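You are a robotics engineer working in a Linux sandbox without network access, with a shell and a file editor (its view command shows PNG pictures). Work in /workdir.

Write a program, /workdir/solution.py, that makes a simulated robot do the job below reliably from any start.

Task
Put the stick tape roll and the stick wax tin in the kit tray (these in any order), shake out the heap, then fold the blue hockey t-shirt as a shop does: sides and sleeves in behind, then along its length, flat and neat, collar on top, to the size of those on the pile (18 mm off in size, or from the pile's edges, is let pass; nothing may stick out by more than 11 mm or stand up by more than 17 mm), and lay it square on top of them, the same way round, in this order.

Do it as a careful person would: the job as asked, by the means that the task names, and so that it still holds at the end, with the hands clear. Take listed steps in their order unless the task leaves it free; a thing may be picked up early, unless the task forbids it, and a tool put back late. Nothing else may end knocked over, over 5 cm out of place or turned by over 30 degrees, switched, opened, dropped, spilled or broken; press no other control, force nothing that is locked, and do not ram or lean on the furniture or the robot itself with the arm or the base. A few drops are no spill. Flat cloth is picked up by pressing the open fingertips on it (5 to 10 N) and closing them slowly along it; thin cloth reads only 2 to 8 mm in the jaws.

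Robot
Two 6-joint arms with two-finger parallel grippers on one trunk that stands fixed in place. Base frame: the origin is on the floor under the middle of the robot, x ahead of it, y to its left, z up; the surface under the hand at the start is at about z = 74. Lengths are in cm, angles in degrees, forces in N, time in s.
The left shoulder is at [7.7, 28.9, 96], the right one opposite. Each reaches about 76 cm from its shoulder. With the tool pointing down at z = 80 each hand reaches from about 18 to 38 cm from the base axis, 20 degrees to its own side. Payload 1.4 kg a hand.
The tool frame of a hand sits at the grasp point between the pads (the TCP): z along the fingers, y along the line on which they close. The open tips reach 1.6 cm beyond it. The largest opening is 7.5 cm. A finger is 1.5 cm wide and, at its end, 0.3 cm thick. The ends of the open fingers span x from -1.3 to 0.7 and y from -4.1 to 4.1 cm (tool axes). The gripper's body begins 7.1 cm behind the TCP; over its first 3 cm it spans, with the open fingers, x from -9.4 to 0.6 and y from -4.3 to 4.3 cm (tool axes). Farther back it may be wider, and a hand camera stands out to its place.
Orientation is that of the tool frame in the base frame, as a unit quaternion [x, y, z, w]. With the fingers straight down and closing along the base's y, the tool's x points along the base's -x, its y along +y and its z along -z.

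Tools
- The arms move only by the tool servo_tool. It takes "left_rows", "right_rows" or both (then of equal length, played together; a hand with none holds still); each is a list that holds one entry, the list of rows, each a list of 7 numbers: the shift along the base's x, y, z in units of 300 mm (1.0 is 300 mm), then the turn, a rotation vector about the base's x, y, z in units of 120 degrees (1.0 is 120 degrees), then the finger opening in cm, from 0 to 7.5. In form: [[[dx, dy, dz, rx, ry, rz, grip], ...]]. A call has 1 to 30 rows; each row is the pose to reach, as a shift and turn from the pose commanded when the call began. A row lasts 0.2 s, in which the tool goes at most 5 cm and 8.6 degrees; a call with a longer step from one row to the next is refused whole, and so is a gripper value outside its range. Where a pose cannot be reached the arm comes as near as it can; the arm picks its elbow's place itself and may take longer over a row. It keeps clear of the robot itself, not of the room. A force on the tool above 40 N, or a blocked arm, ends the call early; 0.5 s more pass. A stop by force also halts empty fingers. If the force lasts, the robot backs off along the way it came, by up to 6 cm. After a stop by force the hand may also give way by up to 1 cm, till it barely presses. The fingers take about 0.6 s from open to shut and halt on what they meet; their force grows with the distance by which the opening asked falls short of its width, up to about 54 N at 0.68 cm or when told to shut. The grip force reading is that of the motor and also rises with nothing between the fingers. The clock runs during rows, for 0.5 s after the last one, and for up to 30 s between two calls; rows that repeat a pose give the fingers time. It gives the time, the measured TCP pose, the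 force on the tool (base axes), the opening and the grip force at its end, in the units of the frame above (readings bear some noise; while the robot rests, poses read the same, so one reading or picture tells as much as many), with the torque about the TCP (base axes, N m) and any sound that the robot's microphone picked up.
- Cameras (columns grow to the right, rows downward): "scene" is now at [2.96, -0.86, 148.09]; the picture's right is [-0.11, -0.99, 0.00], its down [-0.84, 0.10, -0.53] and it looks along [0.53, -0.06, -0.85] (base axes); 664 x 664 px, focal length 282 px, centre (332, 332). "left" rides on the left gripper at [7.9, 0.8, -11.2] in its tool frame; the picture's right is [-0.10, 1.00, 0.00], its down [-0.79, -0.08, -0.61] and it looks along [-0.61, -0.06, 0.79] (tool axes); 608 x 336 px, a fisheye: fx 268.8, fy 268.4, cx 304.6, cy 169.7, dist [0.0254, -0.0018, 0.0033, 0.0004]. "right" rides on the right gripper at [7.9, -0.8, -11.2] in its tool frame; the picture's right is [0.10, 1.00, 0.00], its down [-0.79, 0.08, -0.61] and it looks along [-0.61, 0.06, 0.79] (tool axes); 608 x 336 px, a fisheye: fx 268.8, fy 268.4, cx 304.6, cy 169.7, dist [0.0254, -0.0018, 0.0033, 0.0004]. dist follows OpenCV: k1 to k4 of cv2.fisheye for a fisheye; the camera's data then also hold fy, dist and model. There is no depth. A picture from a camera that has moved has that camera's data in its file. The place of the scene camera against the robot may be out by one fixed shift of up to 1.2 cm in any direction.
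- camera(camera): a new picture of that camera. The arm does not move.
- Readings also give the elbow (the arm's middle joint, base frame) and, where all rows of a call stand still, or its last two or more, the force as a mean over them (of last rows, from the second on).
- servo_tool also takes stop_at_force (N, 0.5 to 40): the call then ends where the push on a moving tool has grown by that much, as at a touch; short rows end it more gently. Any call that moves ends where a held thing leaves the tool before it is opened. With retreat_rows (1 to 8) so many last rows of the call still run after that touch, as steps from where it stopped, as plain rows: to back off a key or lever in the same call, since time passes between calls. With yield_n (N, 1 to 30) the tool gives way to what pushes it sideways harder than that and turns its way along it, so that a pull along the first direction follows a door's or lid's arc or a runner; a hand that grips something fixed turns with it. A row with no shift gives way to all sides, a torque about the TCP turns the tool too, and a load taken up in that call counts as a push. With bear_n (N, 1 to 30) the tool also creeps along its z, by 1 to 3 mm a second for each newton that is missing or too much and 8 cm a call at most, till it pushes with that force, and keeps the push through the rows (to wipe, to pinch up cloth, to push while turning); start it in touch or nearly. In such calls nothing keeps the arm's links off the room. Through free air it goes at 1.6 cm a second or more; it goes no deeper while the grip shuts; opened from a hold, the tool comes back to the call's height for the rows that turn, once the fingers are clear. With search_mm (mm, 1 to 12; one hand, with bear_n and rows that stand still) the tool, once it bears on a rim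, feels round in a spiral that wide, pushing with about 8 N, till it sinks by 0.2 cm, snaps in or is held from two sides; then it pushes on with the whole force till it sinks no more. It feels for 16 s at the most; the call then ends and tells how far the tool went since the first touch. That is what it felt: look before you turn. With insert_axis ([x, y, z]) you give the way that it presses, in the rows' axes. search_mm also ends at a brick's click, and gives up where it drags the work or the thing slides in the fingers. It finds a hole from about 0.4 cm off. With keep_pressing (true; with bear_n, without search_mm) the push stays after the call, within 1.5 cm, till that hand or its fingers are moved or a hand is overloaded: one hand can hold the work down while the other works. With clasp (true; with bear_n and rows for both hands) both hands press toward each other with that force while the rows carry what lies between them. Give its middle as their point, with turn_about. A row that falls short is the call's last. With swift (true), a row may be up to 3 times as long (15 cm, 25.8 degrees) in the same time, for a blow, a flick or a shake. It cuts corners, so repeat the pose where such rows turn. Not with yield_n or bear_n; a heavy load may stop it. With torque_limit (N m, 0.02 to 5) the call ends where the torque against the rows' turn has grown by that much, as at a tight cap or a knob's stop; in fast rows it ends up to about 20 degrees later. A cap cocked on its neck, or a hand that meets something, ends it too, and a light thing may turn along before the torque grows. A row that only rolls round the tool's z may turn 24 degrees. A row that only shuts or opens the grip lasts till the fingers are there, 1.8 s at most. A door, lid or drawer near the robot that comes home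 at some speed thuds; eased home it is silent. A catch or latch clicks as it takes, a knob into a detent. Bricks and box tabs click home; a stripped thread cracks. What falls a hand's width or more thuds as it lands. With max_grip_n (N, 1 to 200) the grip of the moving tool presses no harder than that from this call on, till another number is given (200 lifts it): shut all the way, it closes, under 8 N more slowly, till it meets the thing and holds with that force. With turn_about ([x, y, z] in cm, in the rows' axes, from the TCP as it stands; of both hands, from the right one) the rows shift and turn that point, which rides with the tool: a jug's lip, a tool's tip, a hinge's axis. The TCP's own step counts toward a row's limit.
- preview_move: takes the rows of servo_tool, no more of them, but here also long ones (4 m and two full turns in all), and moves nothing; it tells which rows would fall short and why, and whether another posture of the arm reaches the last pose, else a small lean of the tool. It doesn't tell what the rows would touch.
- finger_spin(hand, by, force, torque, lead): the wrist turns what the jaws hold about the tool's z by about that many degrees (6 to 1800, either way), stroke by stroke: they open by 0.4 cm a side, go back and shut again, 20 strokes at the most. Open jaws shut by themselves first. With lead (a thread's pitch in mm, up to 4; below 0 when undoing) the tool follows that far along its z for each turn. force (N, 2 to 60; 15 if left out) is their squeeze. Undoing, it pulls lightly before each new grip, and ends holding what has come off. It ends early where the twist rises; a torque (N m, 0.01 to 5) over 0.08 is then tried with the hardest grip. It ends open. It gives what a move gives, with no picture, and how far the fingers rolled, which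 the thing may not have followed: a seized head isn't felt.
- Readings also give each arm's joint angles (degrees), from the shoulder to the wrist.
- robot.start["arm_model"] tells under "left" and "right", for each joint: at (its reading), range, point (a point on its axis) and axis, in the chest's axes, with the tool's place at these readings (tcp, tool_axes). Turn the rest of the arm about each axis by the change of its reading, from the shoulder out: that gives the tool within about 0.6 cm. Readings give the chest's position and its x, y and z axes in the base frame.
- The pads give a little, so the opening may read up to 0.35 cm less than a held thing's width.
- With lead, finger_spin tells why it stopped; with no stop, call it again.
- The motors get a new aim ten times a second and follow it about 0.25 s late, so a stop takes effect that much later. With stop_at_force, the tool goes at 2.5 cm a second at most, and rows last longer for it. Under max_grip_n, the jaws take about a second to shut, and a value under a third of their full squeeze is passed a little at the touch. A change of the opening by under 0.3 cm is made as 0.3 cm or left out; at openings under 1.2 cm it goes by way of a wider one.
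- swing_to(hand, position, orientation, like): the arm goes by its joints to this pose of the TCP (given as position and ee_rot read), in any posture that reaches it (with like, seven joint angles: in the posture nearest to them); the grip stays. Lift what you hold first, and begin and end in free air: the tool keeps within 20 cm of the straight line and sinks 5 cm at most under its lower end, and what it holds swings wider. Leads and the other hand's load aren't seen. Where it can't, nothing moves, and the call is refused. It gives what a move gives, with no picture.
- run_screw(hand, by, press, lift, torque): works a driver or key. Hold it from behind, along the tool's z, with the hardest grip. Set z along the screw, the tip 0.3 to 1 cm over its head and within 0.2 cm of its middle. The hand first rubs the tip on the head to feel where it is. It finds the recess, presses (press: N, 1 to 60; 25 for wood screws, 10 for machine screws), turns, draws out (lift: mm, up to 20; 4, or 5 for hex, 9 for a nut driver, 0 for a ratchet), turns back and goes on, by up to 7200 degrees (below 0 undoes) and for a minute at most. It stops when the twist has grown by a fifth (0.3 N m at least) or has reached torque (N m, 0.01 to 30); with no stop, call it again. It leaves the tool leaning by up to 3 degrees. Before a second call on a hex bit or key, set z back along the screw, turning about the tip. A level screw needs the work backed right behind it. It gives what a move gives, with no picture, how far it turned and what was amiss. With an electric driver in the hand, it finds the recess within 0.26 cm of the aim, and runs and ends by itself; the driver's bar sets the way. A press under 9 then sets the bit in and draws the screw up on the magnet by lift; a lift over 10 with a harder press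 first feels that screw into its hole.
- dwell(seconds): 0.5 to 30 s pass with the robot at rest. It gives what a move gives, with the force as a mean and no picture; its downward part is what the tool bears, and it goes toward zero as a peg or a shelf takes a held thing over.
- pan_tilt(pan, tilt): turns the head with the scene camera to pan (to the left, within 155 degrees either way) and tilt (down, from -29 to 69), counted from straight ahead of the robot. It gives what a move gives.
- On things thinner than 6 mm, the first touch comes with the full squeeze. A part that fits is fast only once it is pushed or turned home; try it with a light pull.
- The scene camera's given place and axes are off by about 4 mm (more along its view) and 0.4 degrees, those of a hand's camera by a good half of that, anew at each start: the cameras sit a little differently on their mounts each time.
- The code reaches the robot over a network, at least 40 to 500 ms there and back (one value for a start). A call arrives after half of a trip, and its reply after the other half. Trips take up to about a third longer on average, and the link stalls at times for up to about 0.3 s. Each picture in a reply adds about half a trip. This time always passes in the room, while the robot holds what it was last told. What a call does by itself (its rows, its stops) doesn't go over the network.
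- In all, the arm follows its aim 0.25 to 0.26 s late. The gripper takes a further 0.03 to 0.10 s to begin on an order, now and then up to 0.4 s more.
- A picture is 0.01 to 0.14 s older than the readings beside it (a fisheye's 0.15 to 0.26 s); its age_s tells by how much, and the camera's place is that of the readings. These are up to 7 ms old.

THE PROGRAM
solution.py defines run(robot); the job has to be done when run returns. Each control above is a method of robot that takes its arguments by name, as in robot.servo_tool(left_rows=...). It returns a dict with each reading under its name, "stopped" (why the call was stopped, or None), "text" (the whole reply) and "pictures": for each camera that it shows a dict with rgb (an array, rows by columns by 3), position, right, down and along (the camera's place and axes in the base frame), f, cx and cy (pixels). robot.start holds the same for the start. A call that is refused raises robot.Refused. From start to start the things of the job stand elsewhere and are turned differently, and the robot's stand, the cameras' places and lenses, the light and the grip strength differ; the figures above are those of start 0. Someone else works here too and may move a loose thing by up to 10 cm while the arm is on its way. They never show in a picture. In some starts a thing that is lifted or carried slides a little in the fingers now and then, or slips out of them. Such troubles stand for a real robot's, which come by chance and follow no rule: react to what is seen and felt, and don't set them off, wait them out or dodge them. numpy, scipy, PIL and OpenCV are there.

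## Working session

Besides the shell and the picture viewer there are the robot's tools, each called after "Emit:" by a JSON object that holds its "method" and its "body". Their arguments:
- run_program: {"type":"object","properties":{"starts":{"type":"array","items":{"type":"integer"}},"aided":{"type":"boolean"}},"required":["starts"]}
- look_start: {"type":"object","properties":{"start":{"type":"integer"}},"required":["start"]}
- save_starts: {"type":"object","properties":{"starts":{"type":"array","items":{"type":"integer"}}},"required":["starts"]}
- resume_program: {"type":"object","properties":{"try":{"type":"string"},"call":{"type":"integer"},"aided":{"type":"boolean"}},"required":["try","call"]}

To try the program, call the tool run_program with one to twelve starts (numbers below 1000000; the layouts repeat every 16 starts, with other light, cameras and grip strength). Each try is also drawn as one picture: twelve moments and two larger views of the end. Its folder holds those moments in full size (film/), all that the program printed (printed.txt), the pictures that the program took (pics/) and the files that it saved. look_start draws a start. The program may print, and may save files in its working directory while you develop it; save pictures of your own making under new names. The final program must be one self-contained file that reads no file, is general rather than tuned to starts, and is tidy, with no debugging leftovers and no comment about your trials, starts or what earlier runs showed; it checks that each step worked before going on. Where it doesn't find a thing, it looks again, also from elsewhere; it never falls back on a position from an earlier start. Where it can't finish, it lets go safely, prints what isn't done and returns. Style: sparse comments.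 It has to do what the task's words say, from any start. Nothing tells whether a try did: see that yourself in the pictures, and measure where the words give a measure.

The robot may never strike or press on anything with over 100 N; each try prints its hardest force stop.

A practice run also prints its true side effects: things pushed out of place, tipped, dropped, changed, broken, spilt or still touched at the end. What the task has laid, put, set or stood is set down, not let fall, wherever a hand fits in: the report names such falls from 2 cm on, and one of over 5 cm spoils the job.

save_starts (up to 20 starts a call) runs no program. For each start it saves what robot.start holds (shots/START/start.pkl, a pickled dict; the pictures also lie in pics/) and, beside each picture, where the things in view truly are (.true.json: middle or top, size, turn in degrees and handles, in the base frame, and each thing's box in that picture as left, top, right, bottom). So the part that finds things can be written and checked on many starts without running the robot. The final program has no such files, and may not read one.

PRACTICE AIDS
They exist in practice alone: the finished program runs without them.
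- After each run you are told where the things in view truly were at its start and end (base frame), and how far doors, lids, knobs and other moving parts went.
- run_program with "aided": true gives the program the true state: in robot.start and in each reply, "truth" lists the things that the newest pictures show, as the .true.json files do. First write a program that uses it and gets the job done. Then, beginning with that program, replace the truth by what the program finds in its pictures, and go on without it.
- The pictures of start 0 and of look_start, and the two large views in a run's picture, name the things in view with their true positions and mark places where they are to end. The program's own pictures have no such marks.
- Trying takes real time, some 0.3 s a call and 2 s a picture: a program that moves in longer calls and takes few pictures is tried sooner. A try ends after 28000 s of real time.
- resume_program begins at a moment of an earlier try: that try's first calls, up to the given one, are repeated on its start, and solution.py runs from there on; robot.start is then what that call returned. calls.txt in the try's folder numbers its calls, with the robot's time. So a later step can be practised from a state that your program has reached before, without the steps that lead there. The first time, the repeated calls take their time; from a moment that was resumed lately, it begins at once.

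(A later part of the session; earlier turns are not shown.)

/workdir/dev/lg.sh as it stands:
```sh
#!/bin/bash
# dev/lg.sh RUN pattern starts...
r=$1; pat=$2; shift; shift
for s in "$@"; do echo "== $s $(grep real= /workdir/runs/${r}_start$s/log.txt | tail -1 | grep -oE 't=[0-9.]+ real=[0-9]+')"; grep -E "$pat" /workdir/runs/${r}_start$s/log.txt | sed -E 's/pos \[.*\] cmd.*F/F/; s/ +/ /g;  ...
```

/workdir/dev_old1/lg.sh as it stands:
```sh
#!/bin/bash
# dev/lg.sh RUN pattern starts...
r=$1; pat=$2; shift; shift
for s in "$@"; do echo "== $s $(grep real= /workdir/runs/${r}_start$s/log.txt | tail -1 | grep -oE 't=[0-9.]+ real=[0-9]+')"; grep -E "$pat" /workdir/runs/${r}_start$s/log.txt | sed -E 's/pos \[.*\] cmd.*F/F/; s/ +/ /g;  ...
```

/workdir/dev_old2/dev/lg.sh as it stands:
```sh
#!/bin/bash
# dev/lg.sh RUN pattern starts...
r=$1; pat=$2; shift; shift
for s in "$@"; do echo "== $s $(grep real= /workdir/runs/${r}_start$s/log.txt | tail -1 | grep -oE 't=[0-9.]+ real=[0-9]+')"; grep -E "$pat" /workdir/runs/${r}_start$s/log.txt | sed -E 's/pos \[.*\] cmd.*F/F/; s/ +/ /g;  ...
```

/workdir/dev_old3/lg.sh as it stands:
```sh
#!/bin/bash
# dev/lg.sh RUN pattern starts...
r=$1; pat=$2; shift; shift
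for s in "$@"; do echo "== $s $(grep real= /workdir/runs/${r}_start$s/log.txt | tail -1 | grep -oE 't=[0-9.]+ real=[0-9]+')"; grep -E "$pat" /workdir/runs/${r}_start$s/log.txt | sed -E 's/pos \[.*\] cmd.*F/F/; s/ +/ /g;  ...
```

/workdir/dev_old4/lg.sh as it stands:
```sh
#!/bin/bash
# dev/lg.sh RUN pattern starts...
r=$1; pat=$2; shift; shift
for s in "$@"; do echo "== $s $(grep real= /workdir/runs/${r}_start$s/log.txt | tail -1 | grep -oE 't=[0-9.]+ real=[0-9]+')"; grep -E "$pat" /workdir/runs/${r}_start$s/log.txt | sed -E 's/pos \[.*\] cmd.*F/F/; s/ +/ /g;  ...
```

```bash
cd /workdir; W=150 dev/lg.sh 023 '!|Error|TROUBLE|MISS|DONE|File|LAID|TAUT|apex|ACROSS|TIME|PTS (laid|yoke)' 7 9 5 8 13 14 | grep -v '! force'; ls runs/023_start7/tags
```

```text
== 7 t=428.4 real=4371
 ! stopped in row 9 (left hand): the force on the tool changed by as much as was asked; the commanded pose now lies on the row's line, as far along as
TAUT 52.41 True 0.27 0.24
 PTS yoke t=124 hR(24.9,-21.7,74.2) hL(24.0,14.3,74.5) sL(49.9,24.0,87.3) sR(52.3,-27.7,87.3) nk(46.2,-3.0,77.7) top 90.4
 PTS yoke2 t=126 hR(25.0,-21.8,74.2) hL(24.0,14.3,74.5) sL(39.7,24.4,74.7) sR(41.8,-27.4,74.5) nk(46.1,-2.8,74.5) top 78.4
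 PTS laid t=130 hR(30.5,-20.6,74.2) hL(30.7,15.6,74.5) sL(66.2,24.0,74.3) sR(67.8,-24.9,74.9) nk(54.4,-2.6,74.3) top 76.9
LAID [22.8 -1.4] 0.0 misfit 1.29 print 0.0 tips [64.7 22.9 76.2] [ 64.9 -27.2 76.2]
 ! stopped in row 8 (left hand): the force on the tool changed by as much as was asked; the commanded pose now lies on the row's line, as far along as
TAUT 52.33 True 0.27 0.27
 PTS yoke t=146 hR(26.1,-20.8,74.2) hL(29.0,14.1,74.1) sL(50.1,24.5,88.0) sR(52.9,-27.0,87.6) nk(49.8,-2.3,77.6) top 90.8
 PTS yoke2 t=149 hR(26.1,-20.8,74.2) hL(29.0,14.1,74.1) sL(39.9,24.4,76.1) sR(41.9,-27.0,76.1) nk(46.6,-2.3,74.7) top 79.1
 PTS laid t=152 hR(31.0,-20.3,74.2) hL(32.4,14.2,74.2) sL(65.9,24.7,76.7) sR(68.6,-25.0,77.3) nk(55.4,-2.2,74.2) top 79.1
LAID [23.2 -1.3] -0.25 misfit 1.35 print 0.0 tips [65.2 22.8 78.1] [ 64.8 -26.6 78.3]
 ! stopped in row 8 (left hand): the force on the tool changed by as much as was asked; the commanded pose now lies on the row's line, as far along as
TAUT 52.31 True 0.27 0.27
 PTS yoke t=168 hR(25.9,-20.4,74.2) hL(25.1,14.2,74.2) sL(50.2,24.9,86.9) sR(52.7,-27.1,86.5) nk(49.3,-2.1,76.9) top 89.8
 PTS yoke2 t=170 hR(25.9,-20.4,74.2) hL(25.2,14.2,74.2) sL(43.3,23.8,74.1) sR(45.1,-27.5,74.2) nk(47.2,-2.2,74.2) top 78.1
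 PTS laid t=174 hR(32.4,-20.7,74.2) hL(31.4,15.2,74.4) sL(65.4,24.7,74.8) sR(69.1,-27.0,75.6) nk(55.8,-1.6,74.2) top 77.2
LAID [22.8 -1.2] 0.0 misfit 1.4 print 0.0 tips [64.8 23.2 76.1] [ 65. -27. 76.5]
TROUBLE no lay
TAUT 58.66 False 0.27 0.24
ACROSS 58.66 print 0.0
 apex [ 63. -14.5] right shift 0
 ! stopped in row 10 (left hand): the force on the tool changed by as much as was asked; the commanded pose now lies on the row's line, as far along a
TAUT 52.93 True 0.24 0.24
 PTS yoke t=302 hR(24.5,-20.6,74.3) hL(32.6,10.6,74.1) sL(47.6,23.3,89.3) sR(50.8,-26.7,88.2) nk(48.4,-2.1,80.6) top 90.3
 PTS yoke2 t=304 hR(24.6,-20.7,74.2) hL(32.6,10.6,74.1) sL(37.1,23.3,76.4) sR(40.1,-27.0,75.3) nk(44.5,-2.7,75.7) top 78.5
 PTS laid t=308 hR(29.8,-18.9,75.0) hL(37.7,10.8,74.2) sL(63.8,23.4,76.0) sR(66.6,-26.5,75.4) nk(56.9,-1.4,74.2) top 77.9
LAID [23.5 0.7] -2.0 misfit 1.65 print 0.0 tips [64.6 23.4 76.7] [ 64.3 -27.2 75.6]
 ! stopped in row 9 (right hand): the force on the tool changed by as much as was asked; the commanded pose now lies on the row's line, as far along a
TAUT 52.94 True 0.24 0.24
 PTS yoke t=325 hR(22.6,-19.6,74.6) hL(30.3,12.1,74.1) sL(47.8,22.7,89.4) sR(50.8,-26.3,88.4) nk(47.9,-2.3,79.9) top 90.3
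 PTS yoke2 t=327 hR(22.5,-19.6,74.4) hL(30.3,12.1,74.1) sL(37.2,22.9,77.7) sR(40.4,-26.6,76.8) nk(44.4,-2.8,75.6) top 79.2
 PTS laid t=331 hR(29.4,-19.4,74.5) hL(34.6,12.2,74.1) sL(63.7,22.8,77.4) sR(66.7,-26.1,77.1) nk(57.3,-1.6,74.2) top 79.4
LAID [23.4 -1.7] 1.25 misfit 1.5 print 0.0 tips [64.5 22.8 78.1] [ 64. -26.7 77.1]
 ! stopped in row 9 (right hand): the force on the tool changed by as much as was asked; the commanded pose now lies on the row's line, as far along a
TAUT 52.89 True 0.24 0.24
 PTS yoke t=347 hR(22.9,-18.2,74.1) hL(27.8,12.7,74.1) sL(48.1,23.2,88.6) sR(51.3,-27.1,87.2) nk(48.7,-2.4,79.8) top 89.7
 PTS yoke2 t=349 hR(22.8,-18.3,74.1) hL(27.7,12.7,74.1) sL(40.4,23.2,75.9) sR(43.5,-27.5,74.6) nk(45.7,-2.9,75.1) top 78.5
 PTS laid t=353 hR(30.5,-17.5,74.4) hL(34.4,13.5,74.4) sL(64.4,23.3,75.4) sR(66.9,-26.1,75.6) nk(57.3,-1.6,74.2) top 77.5
LAID [23.1 -1.6] 1.0 misfit 1.54 print 0.0 tips [65.1 23.3 76.1] [ 64.6 -27.2 75.7]
TAUT 59.47 False 0.21 0.33
TIME UP
== 9 t=406.8 real=4391
 ! stopped in row 10 (right hand): the force on the tool changed by as much as was asked; the commanded pose now lies on the row's line, as far along 
TAUT 53.26 True 0.26 0.2
 PTS yoke t=122 hR(25.2,-20.8,74.7) hL(25.0,13.6,74.3) sL(49.6,24.2,86.5) sR(51.4,-28.1,85.6) nk(50.8,-2.7,77.4) top 89.4
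 PTS yoke2 t=124 hR(25.2,-20.8,74.7) hL(25.0,13.5,74.3) sL(41.7,24.2,74.2) sR(42.9,-29.7,74.6) nk(48.8,-2.9,74.2) top 78.3
 PTS laid t=127 hR(31.6,-19.9,74.2) hL(32.7,14.5,74.5) sL(65.7,23.9,74.4) sR(68.8,-26.7,75.3) nk(55.6,-1.7,74.3) top 77.7
LAID [22.6 -1.5] 0.0 misfit 1.43 print 0.0 tips [64.5 23.7 75.9] [ 64.6 -27.1 75.8]
 ! stopped in row 9 (right hand): the force on the tool changed by as much as was asked; the commanded pose now lies on the row's line, as far along a
TAUT 53.18 True 0.26 0.22
 PTS yoke t=143 hR(21.8,-20.3,72.7) hL(21.2,14.7,74.0) sL(49.7,23.9,87.1) sR(51.3,-28.5,86.9) nk(51.4,-2.9,77.6) top 90.0
 PTS yoke2 t=146 hR(22.0,-20.3,72.8) hL(21.6,14.8,73.5) sL(38.9,23.7,75.5) sR(39.9,-29.1,75.7) nk(46.3,-3.0,74.2) top 78.5
 PTS laid t=149 hR(30.6,-19.7,74.2) hL(31.8,15.9,74.7) sL(65.7,23.5,76.2) sR(67.6,-25.8,75.8) nk(55.7,-2.4,74.2) top 78.7
LAID [22.7 -1.4] 0.0 misfit 1.33 print 0.0 tips [64.7 23. 77.6] [ 64.1 -27.1 77.3]
 ! stopped in row 9 (right hand): the force on the tool changed by as much as was asked; the commanded pose now lies on the row's line, as far along a
TAUT 52.98 True 0.26 0.22
 PTS yoke t=165 hR(25.4,-20.4,74.5) hL(25.7,14.4,74.5) sL(49.1,24.4,86.8) sR(51.2,-28.2,86.5) nk(48.3,-2.7,78.0) top 89.9
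 PTS yoke2 t=168 hR(25.4,-20.4,74.5) hL(25.8,14.4,74.5) sL(39.0,24.3,74.1) sR(40.3,-29.8,74.7) nk(46.9,-3.2,74.2) top 77.3
 PTS laid t=171 hR(31.2,-19.6,74.2) hL(32.7,15.9,74.3) sL(65.5,23.8,74.9) sR(67.4,-27.6,74.2) nk(58.9,-1.8,74.1) top 77.4
LAID [22.6 -1.6] 0.25 misfit 1.52 print 0.0 tips [64.4 23.6 76.3] [ 63.8 -27.6 75.4]
TROUBLE no lay
 ! stopped in row 10 (right hand): the force on the tool changed by as much as was asked; the commanded pose now lies on the row's line, as far along 
TAUT 53.28 True 0.26 0.32
ACROSS 53.28 print 0.0
 apex [ 57.5 -12.2] right shift 0
 ! stopped in row 9 (left hand): the force on the tool changed by as much as was asked; the commanded pose now lies on the row's line, as far along as
TAUT 51.53 True 0.32 0.15
ACROSS 51.53 print 0.0
 apex [ 61. -15.2] right shift 0
TAUT 58.71 False 0.31 0.27
TIME UP
== 5 t=461.8 real=4641
TROUBLE the wax tin is not where it was
TAUT 56.69 False 0.4 0.17
ACROSS 56.69 print 25.06
 apex [ 56.2 -12.5] left shift 6
 apex [53.5 -8. ]
TAUT 57.72 False 0.25 0.29
ACROSS 57.72 print 0.0
 apex [ 58.8 -11. ] right shift 0
 ! stopped in row 10 (left hand): the force on the tool changed by as much as was asked; the commanded pose now lies on the row's line, as far along a
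TAUT 51.47 True 0.24 0.3
 PTS yoke t=308 hR(26.1,-19.7,67.5) hL(26.0,13.0,66.8) sL(51.6,22.9,87.1) sR(51.3,-26.3,89.8) nk(46.4,-0.9,80.4) top 90.7
 PTS yoke2 t=311 hR(26.4,-20.0,67.5) hL(26.6,13.0,66.4) sL(41.5,23.2,74.2) sR(40.8,-26.4,76.7) nk(43.8,-0.3,75.1) top 79.0
 PTS laid t=315 hR(30.7,-20.0,74.2) hL(30.8,14.6,75.3) sL(68.3,22.8,75.0) sR(67.2,-26.4,78.3) nk(56.8,-0.9,74.1) top 78.9
LAID [23.7 -2.2] 0.5 misfit 1.47 print 0.0 tips [65.8 22.7 76.6] [ 65.8 -26.7 76.8]
 ! stopped in row 8 (left hand): the force on the tool changed by as much as was asked; the commanded pose now lies on the row's line, as far along as
TAUT 51.69 True 0.23 0.29
 PTS yoke t=332 hR(26.5,-19.8,66.9) hL(27.1,13.8,65.9) sL(51.8,22.7,87.7) sR(51.4,-25.9,89.6) nk(45.6,-0.7,80.2) top 90.8
 PTS yoke2 t=335 hR(26.5,-20.0,66.9) hL(26.9,14.0,65.7) sL(41.6,22.8,75.8) sR(41.1,-26.1,77.8) nk(43.7,-0.4,74.8) top 79.8
 PTS laid t=339 hR(30.4,-19.7,74.2) hL(30.4,15.4,75.2) sL(68.8,22.6,76.9) sR(67.3,-25.6,79.5) nk(56.4,-0.9,74.2) top 80.1
LAID [23.6 -0.9] 0.0 misfit 1.4 print 0.0 tips [66. 22.4 78.3] [ 65.9 -26. 78.1]
 ! stopped in row 10 (right hand): the force on the tool changed by as much as was asked; the commanded pose now lies on the row's line, as far along 
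TAUT 56.01 True 0.22 0.33
ACROSS 56.01 print 0.0
 apex [ 59.8 -11. ] right shift 0
 ! stopped in row 9 (right hand): the force on the tool changed by as much as was asked; the commanded pose now lies on the row's line, as far along a
TAUT 51.15 True 0.22 0.25
TIME UP
== 8 t=433.4 real=4541
 ! stopped in row 9 (right hand): the force on the tool changed by as much as was asked; the commanded pose now lies on the row's line, as far along a
TAUT 43.54 True 0.24 0.31
 ! stopped in row 6 (left hand): the force on the tool changed by as much as was asked; the commanded pose now lies on the row's line, as far along as
TAUT 43.07 True 0.31 0.31
 ! stopped in row 7 (left hand): the force on the tool changed by as much as was asked; the commanded pose now lies on the row's line, as far along as
TAUT 42.06 True 0.27 0.37
 ! stopped in row 10 (right hand): the force on the tool changed by as much as was asked; the commanded pose now lies on the row's line, as far along 
TAUT 48.43 True 0.2 0.34
ACROSS 48.43 print 0.0
 apex [49.8 -3. ] left shift 0
 ! stopped in row 10 (right hand): the force on the tool changed by as much as was asked; the commanded pose now lies on the row's line, as far along 
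TAUT 54.57 True 0.2 0.34
TIME UP
== 13 t=402.6 real=4303
 ! stopped in row 7 (left hand): the force on the tool changed by as much as was asked; the commanded pose now lies on the row's line, as far along as
TAUT 42.74 True 0.58 0.34
 ! stopped in row 11 (right hand): the force on the tool changed by as much as was asked; the commanded pose now lies on the row's line, as far along 
TAUT 51.77 True 0.48 0.31
ACROSS 51.77 print 0.0
 apex [54.5 8.8] left shift 0
MISS0 t=231.7 real=2438 left tip [52.8 7.5 74.4] cmd [52.8 7.4 74.4] F [-2.2, 0.9, 7.7] w 0.0 gf 13.1 
MISS5 t=240.0 real=2584 left tip [51.3 6.6 74.4] cmd [51.3 6.5 74.4] F [0.8, -2.3, 9.1] w 0.0 gf 40.3 
 ! stopped in row 11 (right hand): the force on the tool changed by as much as was asked; the commanded pose now lies on the row's line, as far along 
TAUT 54.22 True 0.17 0.24
ACROSS 54.22 print 0.0
 apex [55. 7.] left shift 0
TAUT 57.35 False 0.22 0.26
ACROSS 57.35 print 0.0
 apex [ 47.5 -21.2] right shift 0
TAUT 58.15 False 0.2 0.32
TIME UP
== 14 t=481.6 real=4422
TAUT 58.87 False 0.18 0.3
ACROSS 58.87 print 0.0
 apex [54.8 -4.2] left shift 0
 ! stopped in row 9 (left hand): the force on the tool changed by as much as was asked; the commanded pose now lies on the row's line, as far along as
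TAUT 42.08 True 0.18 0.3
 ! stopped in row 7 (left hand): the force on the tool changed by as much as was asked; the commanded pose now lies on the row's line, as far along as
TAUT 42.54 True 0.22 0.37
 ! stopped in row 11 (left hand): the force on the tool changed by as much as was asked; the commanded pose now lies on the row's line, as far along a
TAUT 50.6 True 0.22 0.3
 ! stopped in row 7 (right hand): the force on the tool changed by as much as was asked; the commanded pose now lies on the row's line, as far along a
TAUT 46.02 True 0.22 0.18
 ! stopped in row 10 (left hand): the force on the tool changed by as much as was asked; the commanded pose now lies on the row's line, as far along a
TAUT 45.71 True 0.52 0.18
TIME UP
0057_look_scene.json
0057_look_scene.png
0080_look_scene.json
0080_look_scene.png
0118_taut_scene.json
0118_taut_scene.png
0123_yoke_scene.json
0123_yoke_scene.png
0126_yoke2_scene.json
0126_yoke2_scene.png
0129_laid_scene.json
0129_laid_scene.png
0141_taut_scene.json
0141_taut_scene.png
0146_yoke_scene.json
0146_yoke_scene.png
0148_yoke2_scene.json
0148_yoke2_scene.png
0151_laid_scene.json
0151_laid_scene.png
0163_taut_scene.json
0163_taut_scene.png
0168_yoke_scene.json
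0168_yoke_scene.png
0170_yoke2_scene.json
0170_yoke2_scene.png
0173_laid_scene.json
0173_laid_scene.png
0181_look_scene.json
0181_look_scene.png
0209_streak_scene.json
0209_streak_scene.png
0237_streak_scene.json
0237_streak_scene.png
0264_taut_scene.json
0264_taut_scene.png
0270_across_scene.json
0270_across_scene.png
0296_taut_scene.json
0296_taut_scene.png
0301_yoke_scene.json
0301_yoke_scene.png
0304_yoke2_scene.json
0304_yoke2_scene.png
0307_laid_scene.json
0307_laid_scene.png
0319_taut_scene.json
0319_taut_scene.png
0324_yoke_scene.json
0324_yoke_scene.png
0327_yoke2_scene.json
0327_yoke2_scene.png
0330_laid_scene.json
0330_laid_scene.png
0342_taut_scene.json
0342_taut_scene.png
0347_yoke_scene.json
0347_yoke_scene.png
0349_yoke2_scene.json
0349_yoke2_scene.png
0352_laid_scene.json
0352_laid_scene.png
0369_streak_scene.json
0369_streak_scene.png
```

```bash
cd /workdir; RES=0.22 BOX="(15,82,-40,36)" python3 dev/show.py 5 $(for s in 7 9 5 8 13 14; do ls runs/023_start$s/tags/*laid*.png 2>/dev/null; done)
```

```text
(no output)
```

View /workdir/v/a.png

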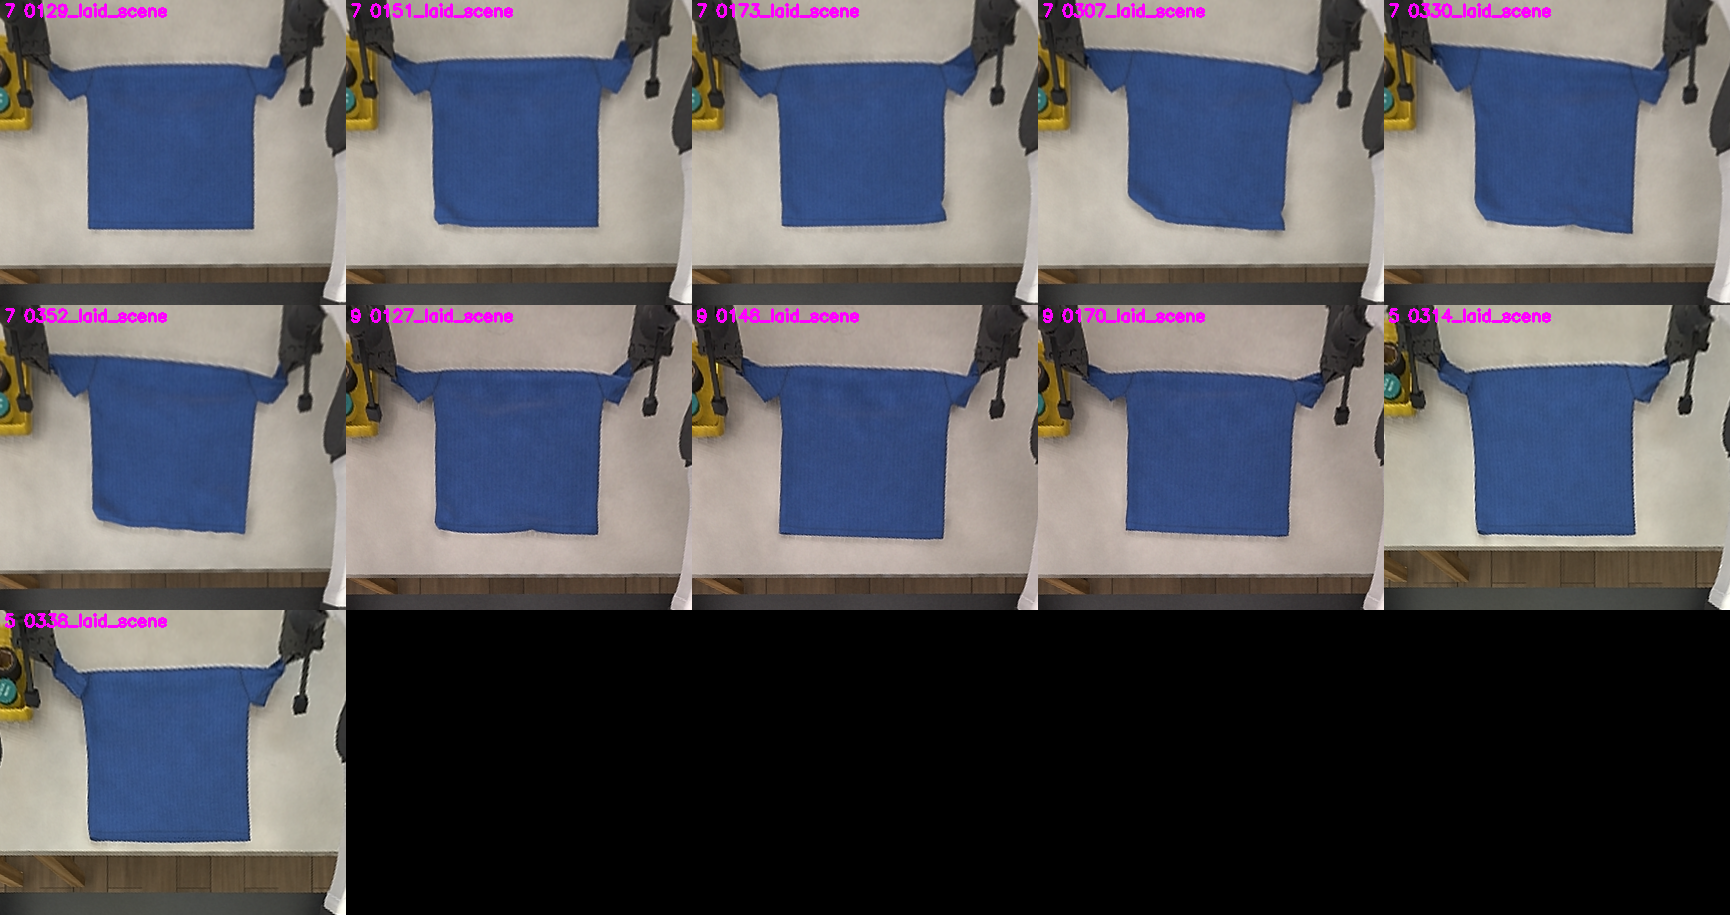

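```bash
cd /workdir; wc -l dev/*.py solution.py; W=170 dev/lg.sh 023 'Error|TROUBLE|MISS|FIT|flap|OBLONG|PACKET|TOW|TRIM|END|DONE|File|collar|press|PTS pressed' 1 2 3
```

```text
    24 dev/all.py
    84 dev/common.py
   103 dev/dbg.py
    32 dev/e1.py
     6 dev/e2.py
    30 dev/e3.py
    46 dev/e4.py
   212 dev/e5.py
   243 dev/e6.py
    23 dev/e7.py
    20 dev/e8.py
    19 dev/e9.py
    15 dev/fin.py
    29 dev/fin2.py
    30 dev/fitcol.py
    31 dev/fitcol2.py
    17 dev/fitcol3.py
    25 dev/fitcol4.py
    37 dev/fitcol5.py
    16 dev/fitcol6.py
   256 dev/fold.py
   192 dev/heap.py
   388 dev/lib.py
    80 dev/main.py
     2 dev/matplotlib_free.py
   138 dev/mock.py
   165 dev/moves.py
     6 dev/o1.py
     3 dev/o2.py
    42 dev/probe.py
    15 dev/probe2.py
    36 dev/probe_old.py
    19 dev/show.py
     3 dev/sub.py
    10 dev/t2.py
    13 dev/t_things.py
     6 dev/t_vis.py
   247 dev/things.py
   104 dev/tow.py
    18 dev/util.py
    10 dev/v1.py
     7 dev/v2.py
   354 dev/vis.py
  1895 solution.py
  5051 total
== 1 t=427.1 real=3475
edge 24.0 50.5 {'real': 4200, 'sides': True, 'press': [(-6, -4), (1, 0), (-7, 5)], 'low': 2.1, 'relay': False, 'ways': [(2.0, 15, 10, 2.2), (3.5, 15, 10, 3.5), (2.0, 14, 
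TROUBLE the tape roll is not where it was
FIT 0 [ 27.1 -28.8] 0.25 0.25
OBLONG [ 27.2 -28.6] 0.44 47.3 print 3.81 
FIT 1 [ 27. -28.7] 0.5 0.27 [18.00, 24.30]
FIT 0 [ 27.1 -28.8] 0.25 0.25
 flap left held 2.95 14.55 aim 9.0 flap 2.7 wide 1.35 hem 3.6 tip [24.8 3.5 76.7] floor 0.74 pitch -1.69
 flap right held 37.78 23.97 aim 9.0 flap 12.0 wide 1.47 hem 3.6 tip [59. -4.4 77.2] floor -0.03 pitch 13.5
 flap left held 2.95 14.55 aim 9.0 flap 3.9 wide 0.15 hem 3.4 tip [24.5 1.4 76.9] floor 0.74 pitch -1.69
 flap right held 37.78 23.97 aim 9.0 flap 13.5 wide -0.03 hem 3.4 tip [58.3 -7.3 75.3] floor -0.03 pitch 13.5
OBLONG [26. -4.7] -6.03 42.74 print 0.0 
FIT 1 [21.7 -0.8] 1.0 0.29 [7.90, 7.05]
MISS0 t=199.2 real=1233 right tip [ 58.9 -27.1 74.1] cmd [ 58.8 -27.2 74. ] F [-3.5, -0.6, 8.7] w 0.0 gf 45.6 
 flap left held 2.51 15.01 aim 10.4 flap 1.8 wide 1.31 hem 2.5 tip [ 24.2 -12.2 76.9] floor 0.81 pitch -9.19
 flap right held 36.87 23.37 aim 11.55 flap 10.15 wide 0.17 hem 2.5 tip [57.4 -4.3 75.9] floor -0.18 pitch 26.11
 flap left held 2.51 15.01 aim 10.4 flap 3.0 wide 0.11 hem 2.4 tip [24.3 -9.7 76.5] floor 0.81 pitch -9.19
 flap right held 36.87 23.37 aim 11.55 flap 10.35 wide -0.03 hem 2.4 tip [58.2 -3.7 76. ] floor -0.18 pitch 26.11
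OBLONG [26. -2.9] -1.44 43.12 print 0.0 
OBLONG [26.2 -3.3] 3.43 32.8 print 0.0 
OBLONG [48.8 -4.2] 184.54 22.61 print 62.81 
PACKET [48.8 -4.2] 184.54 [22.6 21.1] print 62.0 pile [ 45.9 -72.3] 26.57 
TOW 32 guess [23. 22.4] 33.75 seen [22.5 21.4] 29.56 cover 0.82
TOW 15 guess [13.2 8.7] 12.71 seen [13.7 8. ] 3.96 cover 0.74
TOW 7 guess [6.3 3.3] -2.88 seen [6.3 3.3] -2.88 cover 0.48
TOW 0 guess [ 0.4 -0.6] -3.5 seen [ 0.4 -0.6] -3.5 cover 0.56
END [3.4 0.8] -4.88 0.57
press t=378.6 real=3266 right tip [ 43.8 -77.2 79.6] cmd [ 43.8 -77.2 79.6] F [-2.7, 4.7, 0.9] w 7.0 gf 0.0 
 PTS pressed t=380 hR(56.0,-63.8,78.4) hL(58.0,-67.8,78.7) sL(50.6,-64.9,79.9) sR(49.0,-70.1,78.6) nk(59.7,-71.9,79.0) top 81.9
press t=386.6 real=3330 right tip [ 48.2 -69.7 79.2] cmd [ 48.3 -69.8 79.2] F [-3.4, 3.9, 3.2] w 7.0 gf 0.1 
 PTS pressed t=388 hR(56.0,-63.8,78.4) hL(58.0,-67.9,78.7) sL(50.7,-65.0,79.7) sR(49.0,-70.1,78.6) nk(59.8,-72.0,79.1) top 81.9
press t=397.7 real=3407 right tip [ 38.5 -68.5 79. ] cmd [ 38.4 -68.5 79. ] F [1.2, 0.5, 1.0] w 7.0 gf 0.0 
 PTS pressed t=399 hR(56.0,-63.8,78.4) hL(58.0,-67.8,78.7) sL(50.7,-65.0,79.7) sR(49.0,-70.1,78.6) nk(59.8,-72.0,79.1) top 81.9
DONE True
== 2 t=356.3 real=3041
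edge 19.25 60.0 {'real': 4200, 'sides': True, 'press': [(-6, -4), (1, 0), (-7, 5)], 'low': 2.5, 'relay': False, 'ways': [(2.0, 15, 10, 2.2), (3.5, 15, 10, 3.5), (2.0, 14,
FIT 0 [ 22.6 -17.7] 0.0 0.24
OBLONG [ 22.5 -17.8] 1.11 47.21 print 1.12 
FIT 1 [ 22.6 -17.4] 0.0 0.22 [17.80, 23.95]
FIT 0 [ 22.6 -17.6] 0.0 0.24
 flap right held 1.9 15.0 aim 9.0 flap 4.5 wide 0.0 hem 2.8 tip [24.2 7.3 76.2] floor 0.16 pitch -12.07
 flap left held 38.76 23.6 aim 9.0 flap 11.75 wide 1.35 hem 2.8 tip [60.8 -0.9 77.2] floor 1.16 pitch 37.46
 flap right held 1.9 15.0 aim 9.0 flap 4.5 wide 0.0 hem 1.6 tip [23.3 7.2 75.8] floor 0.16 pitch -13.34
 flap left held 38.76 23.6 aim 9.0 flap 13.4 wide -0.3 hem 1.6 tip [60.6 -3.5 76.9] floor 1.16 pitch 38.19
OBLONG [21.8 -1.8] -5.62 46.36 print 0.12 
FIT 1 [21.7 1. ] 1.0 0.24 [9.80, 9.20]
MISS0 t=152.5 real=961 right tip [ 61.4 -25.3 74.5] cmd [ 61.3 -25.3 74.5] F [-3.3, 0.3, 4.8] w 0.0 gf 40.6 
 flap left held 1.98 15.16 aim 8.5 flap 4.9 wide 0.26 hem 2.8 tip [24.9 -5.5 76.9] floor 0.82 pitch -7.69
 flap right held 38.16 23.42 aim 9.4 flap 12.5 wide 0.02 hem 2.8 tip [59.8 1.8 76.1] floor 0.14 pitch 38.1
 flap left held 1.98 15.16 aim 8.5 flap 5.2 wide -0.04 hem 2.3 tip [24.4 -5. 76.6] floor 0.82 pitch -7.69
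 flap right held 38.16 23.42 aim 9.4 flap 13.1 wide -0.58 hem 2.3 tip [59.9 2.4 76.2] floor 0.14 pitch 38.1
OBLONG [22. 1.] -1.27 47.18 print 0.19 
OBLONG [21.2 2.2] -6.54 39.1 print 0.0 
OBLONG [45.5 -0.4] 172.35 23.81 print 65.31 
PACKET [45.5 -0.4] 172.35 [23.8 22.5] print 63.88 pile [ 43.6 -65.3] 17.5 
TOW 32 guess [21. 25.2] 47.55 seen [20.2 26.3] 51.3 cover 0.75
TOW 15 guess [12.8 9. ] 20.09 seen [12.7 8.9] 19.9 cover 0.65
TOW 7 guess [6.8 3.2] 8.44 seen [8.1 3.7] 5.13 cover 0.64
TOW 0 guess [ 0.5 -0.6] -3.5 seen [-0.5 0.5] -2.75 cover 0.73
TRIM [ 0.9 -0.4] seen [-0.6 0.1] -1.94 cover 0.74
TRIM [ 0.8 -0. ] seen [-0.5 0.1] 0.44 cover 0.73
END [0.3 0.2] -0.31 0.78
press t=316.4 real=2795 right tip [ 39.7 -71.3 79.4] cmd [ 39.7 -71.3 79.5] F [-0.6, -0.7, 1.6] w 6.95 gf 0.0 
 PTS pressed t=318 hR(53.2,-61.0,79.1) hL(55.7,-64.6,79.8) sL(45.4,-63.0,79.3) sR(46.9,-64.6,78.7) nk(53.4,-64.8,79.1) top 81.6
press t=323.0 real=2867 right tip [ 44.9 -64.1 79. ] cmd [ 44.9 -64.1 79. ] F [-2.3, 0.9, 7.6] w 6.95 gf 0.0 
 PTS pressed t=324 hR(53.2,-61.0,79.1) hL(55.8,-64.6,79.7) sL(45.5,-63.2,79.2) sR(47.1,-64.5,78.7) nk(53.5,-64.8,79.1) top 81.6
press t=335.7 real=2963 right tip [ 35.8 -62.8 79.2] cmd [ 35.8 -62.9 79.2] F [-1.0, 1.7, 3.1] w 6.95 gf 0.0 
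 PTS pressed t=337 hR(53.2,-60.9,79.0) hL(55.8,-64.6,79.6) sL(45.5,-63.2,79.2) sR(47.1,-64.5,78.7) nk(53.6,-64.8,79.1) top 81.3
DONE True
== 3 t=383.6 real=3538
edge 23.75 54.0 {'real': 4200, 'sides': True, 'press': [(-6, -4), (1, 0), (-7, 5)], 'low': 2.1, 'relay': False, 'ways': [(2.0, 15, 10, 2.2), (3.5, 15, 10, 3.5), (2.0, 14,
TROUBLE the tape roll is not where it was
FIT 0 [ 28.5 -22.8] -1.25 0.2
OBLONG [ 28.4 -22.6] -1.27 47.34 print 3.56 
FIT 1 [ 28.4 -22.8] -1.25 0.21 [18.10, 24.35]
FIT 0 [ 28.5 -22.8] -1.25 0.2
OBLONG [25.7 -8.8] -0.24 45.5 print 1.19 
FIT 1 [23.9 -7.6] -2.75 0.24 [17.10, 24.10]
FIT 0 [23.9 -7.9] -2.5 0.33
MISS0 t=162.3 real=1154 left tip [62. 17.6 74.1] cmd [62. 17.6 74.1] F [-0.1, -0.3, 7.5] w 0.0 gf 34.9 
 flap right held 2.57 15.49 aim 9.0 flap 3.9 wide 1.09 hem 3.15 tip [24. 5.7 76.2] floor 0.19 pitch -10.74
 flap left held 38.56 23.86 aim 9.0 flap 13.5 wide -0.14 hem 3.15 tip [58.2 0.2 76.5] floor 0.15 pitch 30.36
 flap right held 2.57 15.49 aim 9.0 flap 4.85 wide 0.14 hem 2.25 tip [23.4 3.4 76. ] floor 0.19 pitch -10.74
 flap left held 38.56 23.86 aim 9.0 flap 13.4 wide -0.04 hem 2.25 tip [57.9 0.3 75.6] floor 0.15 pitch 30.36
OBLONG [26.5 -2.8] -3.26 40.41 print 0.12 
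FIT 1 [19.4 1.2] 2.0 0.29 [7.20, 9.85]
 flap left held 4.12 15.31 aim 11.1 flap 2.15 wide 0.56 hem 3.25 tip [24.2 -7.9 76.4] floor 0.38 pitch -13.87
 flap right held 38.64 23.81 aim 8.75 flap 12.1 wide 1.46 hem 3.25 tip [56.8 5.3 75.8] floor 0.04 pitch 38.75
 flap left held 4.12 15.31 aim 11.1 flap 2.85 wide -0.14 hem 3.4 tip [25. -6.4 76.1] floor 0.38 pitch -15.34
 flap right held 38.64 23.81 aim 8.75 flap 14.55 wide -0.99 hem 3.4 tip [58.7 8.5 76.5] floor 0.04 pitch 39.52
OBLONG [25.9 0.8] 4.62 41.32 print 0.06 
OBLONG [26.3 0.4] 5.26 32.53 print 0.0 
OBLONG [49.8 1.3] 186.97 24.2 print 63.0 
PACKET [49.8 1.3] 187.04 [24. 20.2] print 61.81 pile [ 49. -68.2] 2.96 
TOW 32 guess [18.5 24.8] 68.07 seen [19.2 22.1] 66.69 cover 0.69
TOW 15 guess [13.1 7.9] 29.15 seen [13.1 7.9] 29.15 cover 0.6
TOW 7 guess [7.1 2.4] 13.29 seen [7.1 2.4] 13.29 cover 0.58
TOW 0 guess [ 0.4 -0.6] -3.5 seen [0.1 0.9] -0.19 cover 0.7
TRIM [-0.2 -0.7] seen [0.1 0.9] -1.63 cover 0.7
TRIM [-0.1 -0.9] seen [-0.4 0.6] -0.38 cover 0.69
END [-0.2 0.9] -4.88 0.76
press t=347.4 real=3340 right tip [ 42.4 -70.5 79.2] cmd [ 42.4 -70.5 79.2] F [-3.9, 4.9, 5.1] w 6.95 gf 0.0 
 PTS pressed t=349 hR(60.1,-62.6,79.1) hL(58.4,-66.4,79.7) sL(51.5,-63.1,80.5) sR(47.4,-67.2,79.0) nk(57.4,-67.4,79.8) top 81.9
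press t=353.7 real=3415 right tip [ 48.6 -65.8 79.3] cmd [ 48.6 -65.8 79.3] F [-4.5, 4.1, 4.7] w 6.95 gf 0.0 
 PTS pressed t=355 hR(60.1,-62.6,79.1) hL(58.4,-66.4,79.7) sL(51.7,-63.1,80.1) sR(47.5,-67.1,78.9) nk(57.4,-67.4,79.9) top 81.9
press t=360.3 real=3480 right tip [ 40.6 -60.7 79.1] cmd [ 40.7 -60.7 79.1] F [-0.3, 0.4, 3.2] w 6.95 gf 0.1 
 PTS pressed t=361 hR(60.1,-62.6,79.1) hL(58.4,-66.4,79.7) sL(51.7,-63.1,80.1) sR(47.5,-67.1,78.9) nk(57.4,-67.4,79.9) top 81.2
DONE True
```

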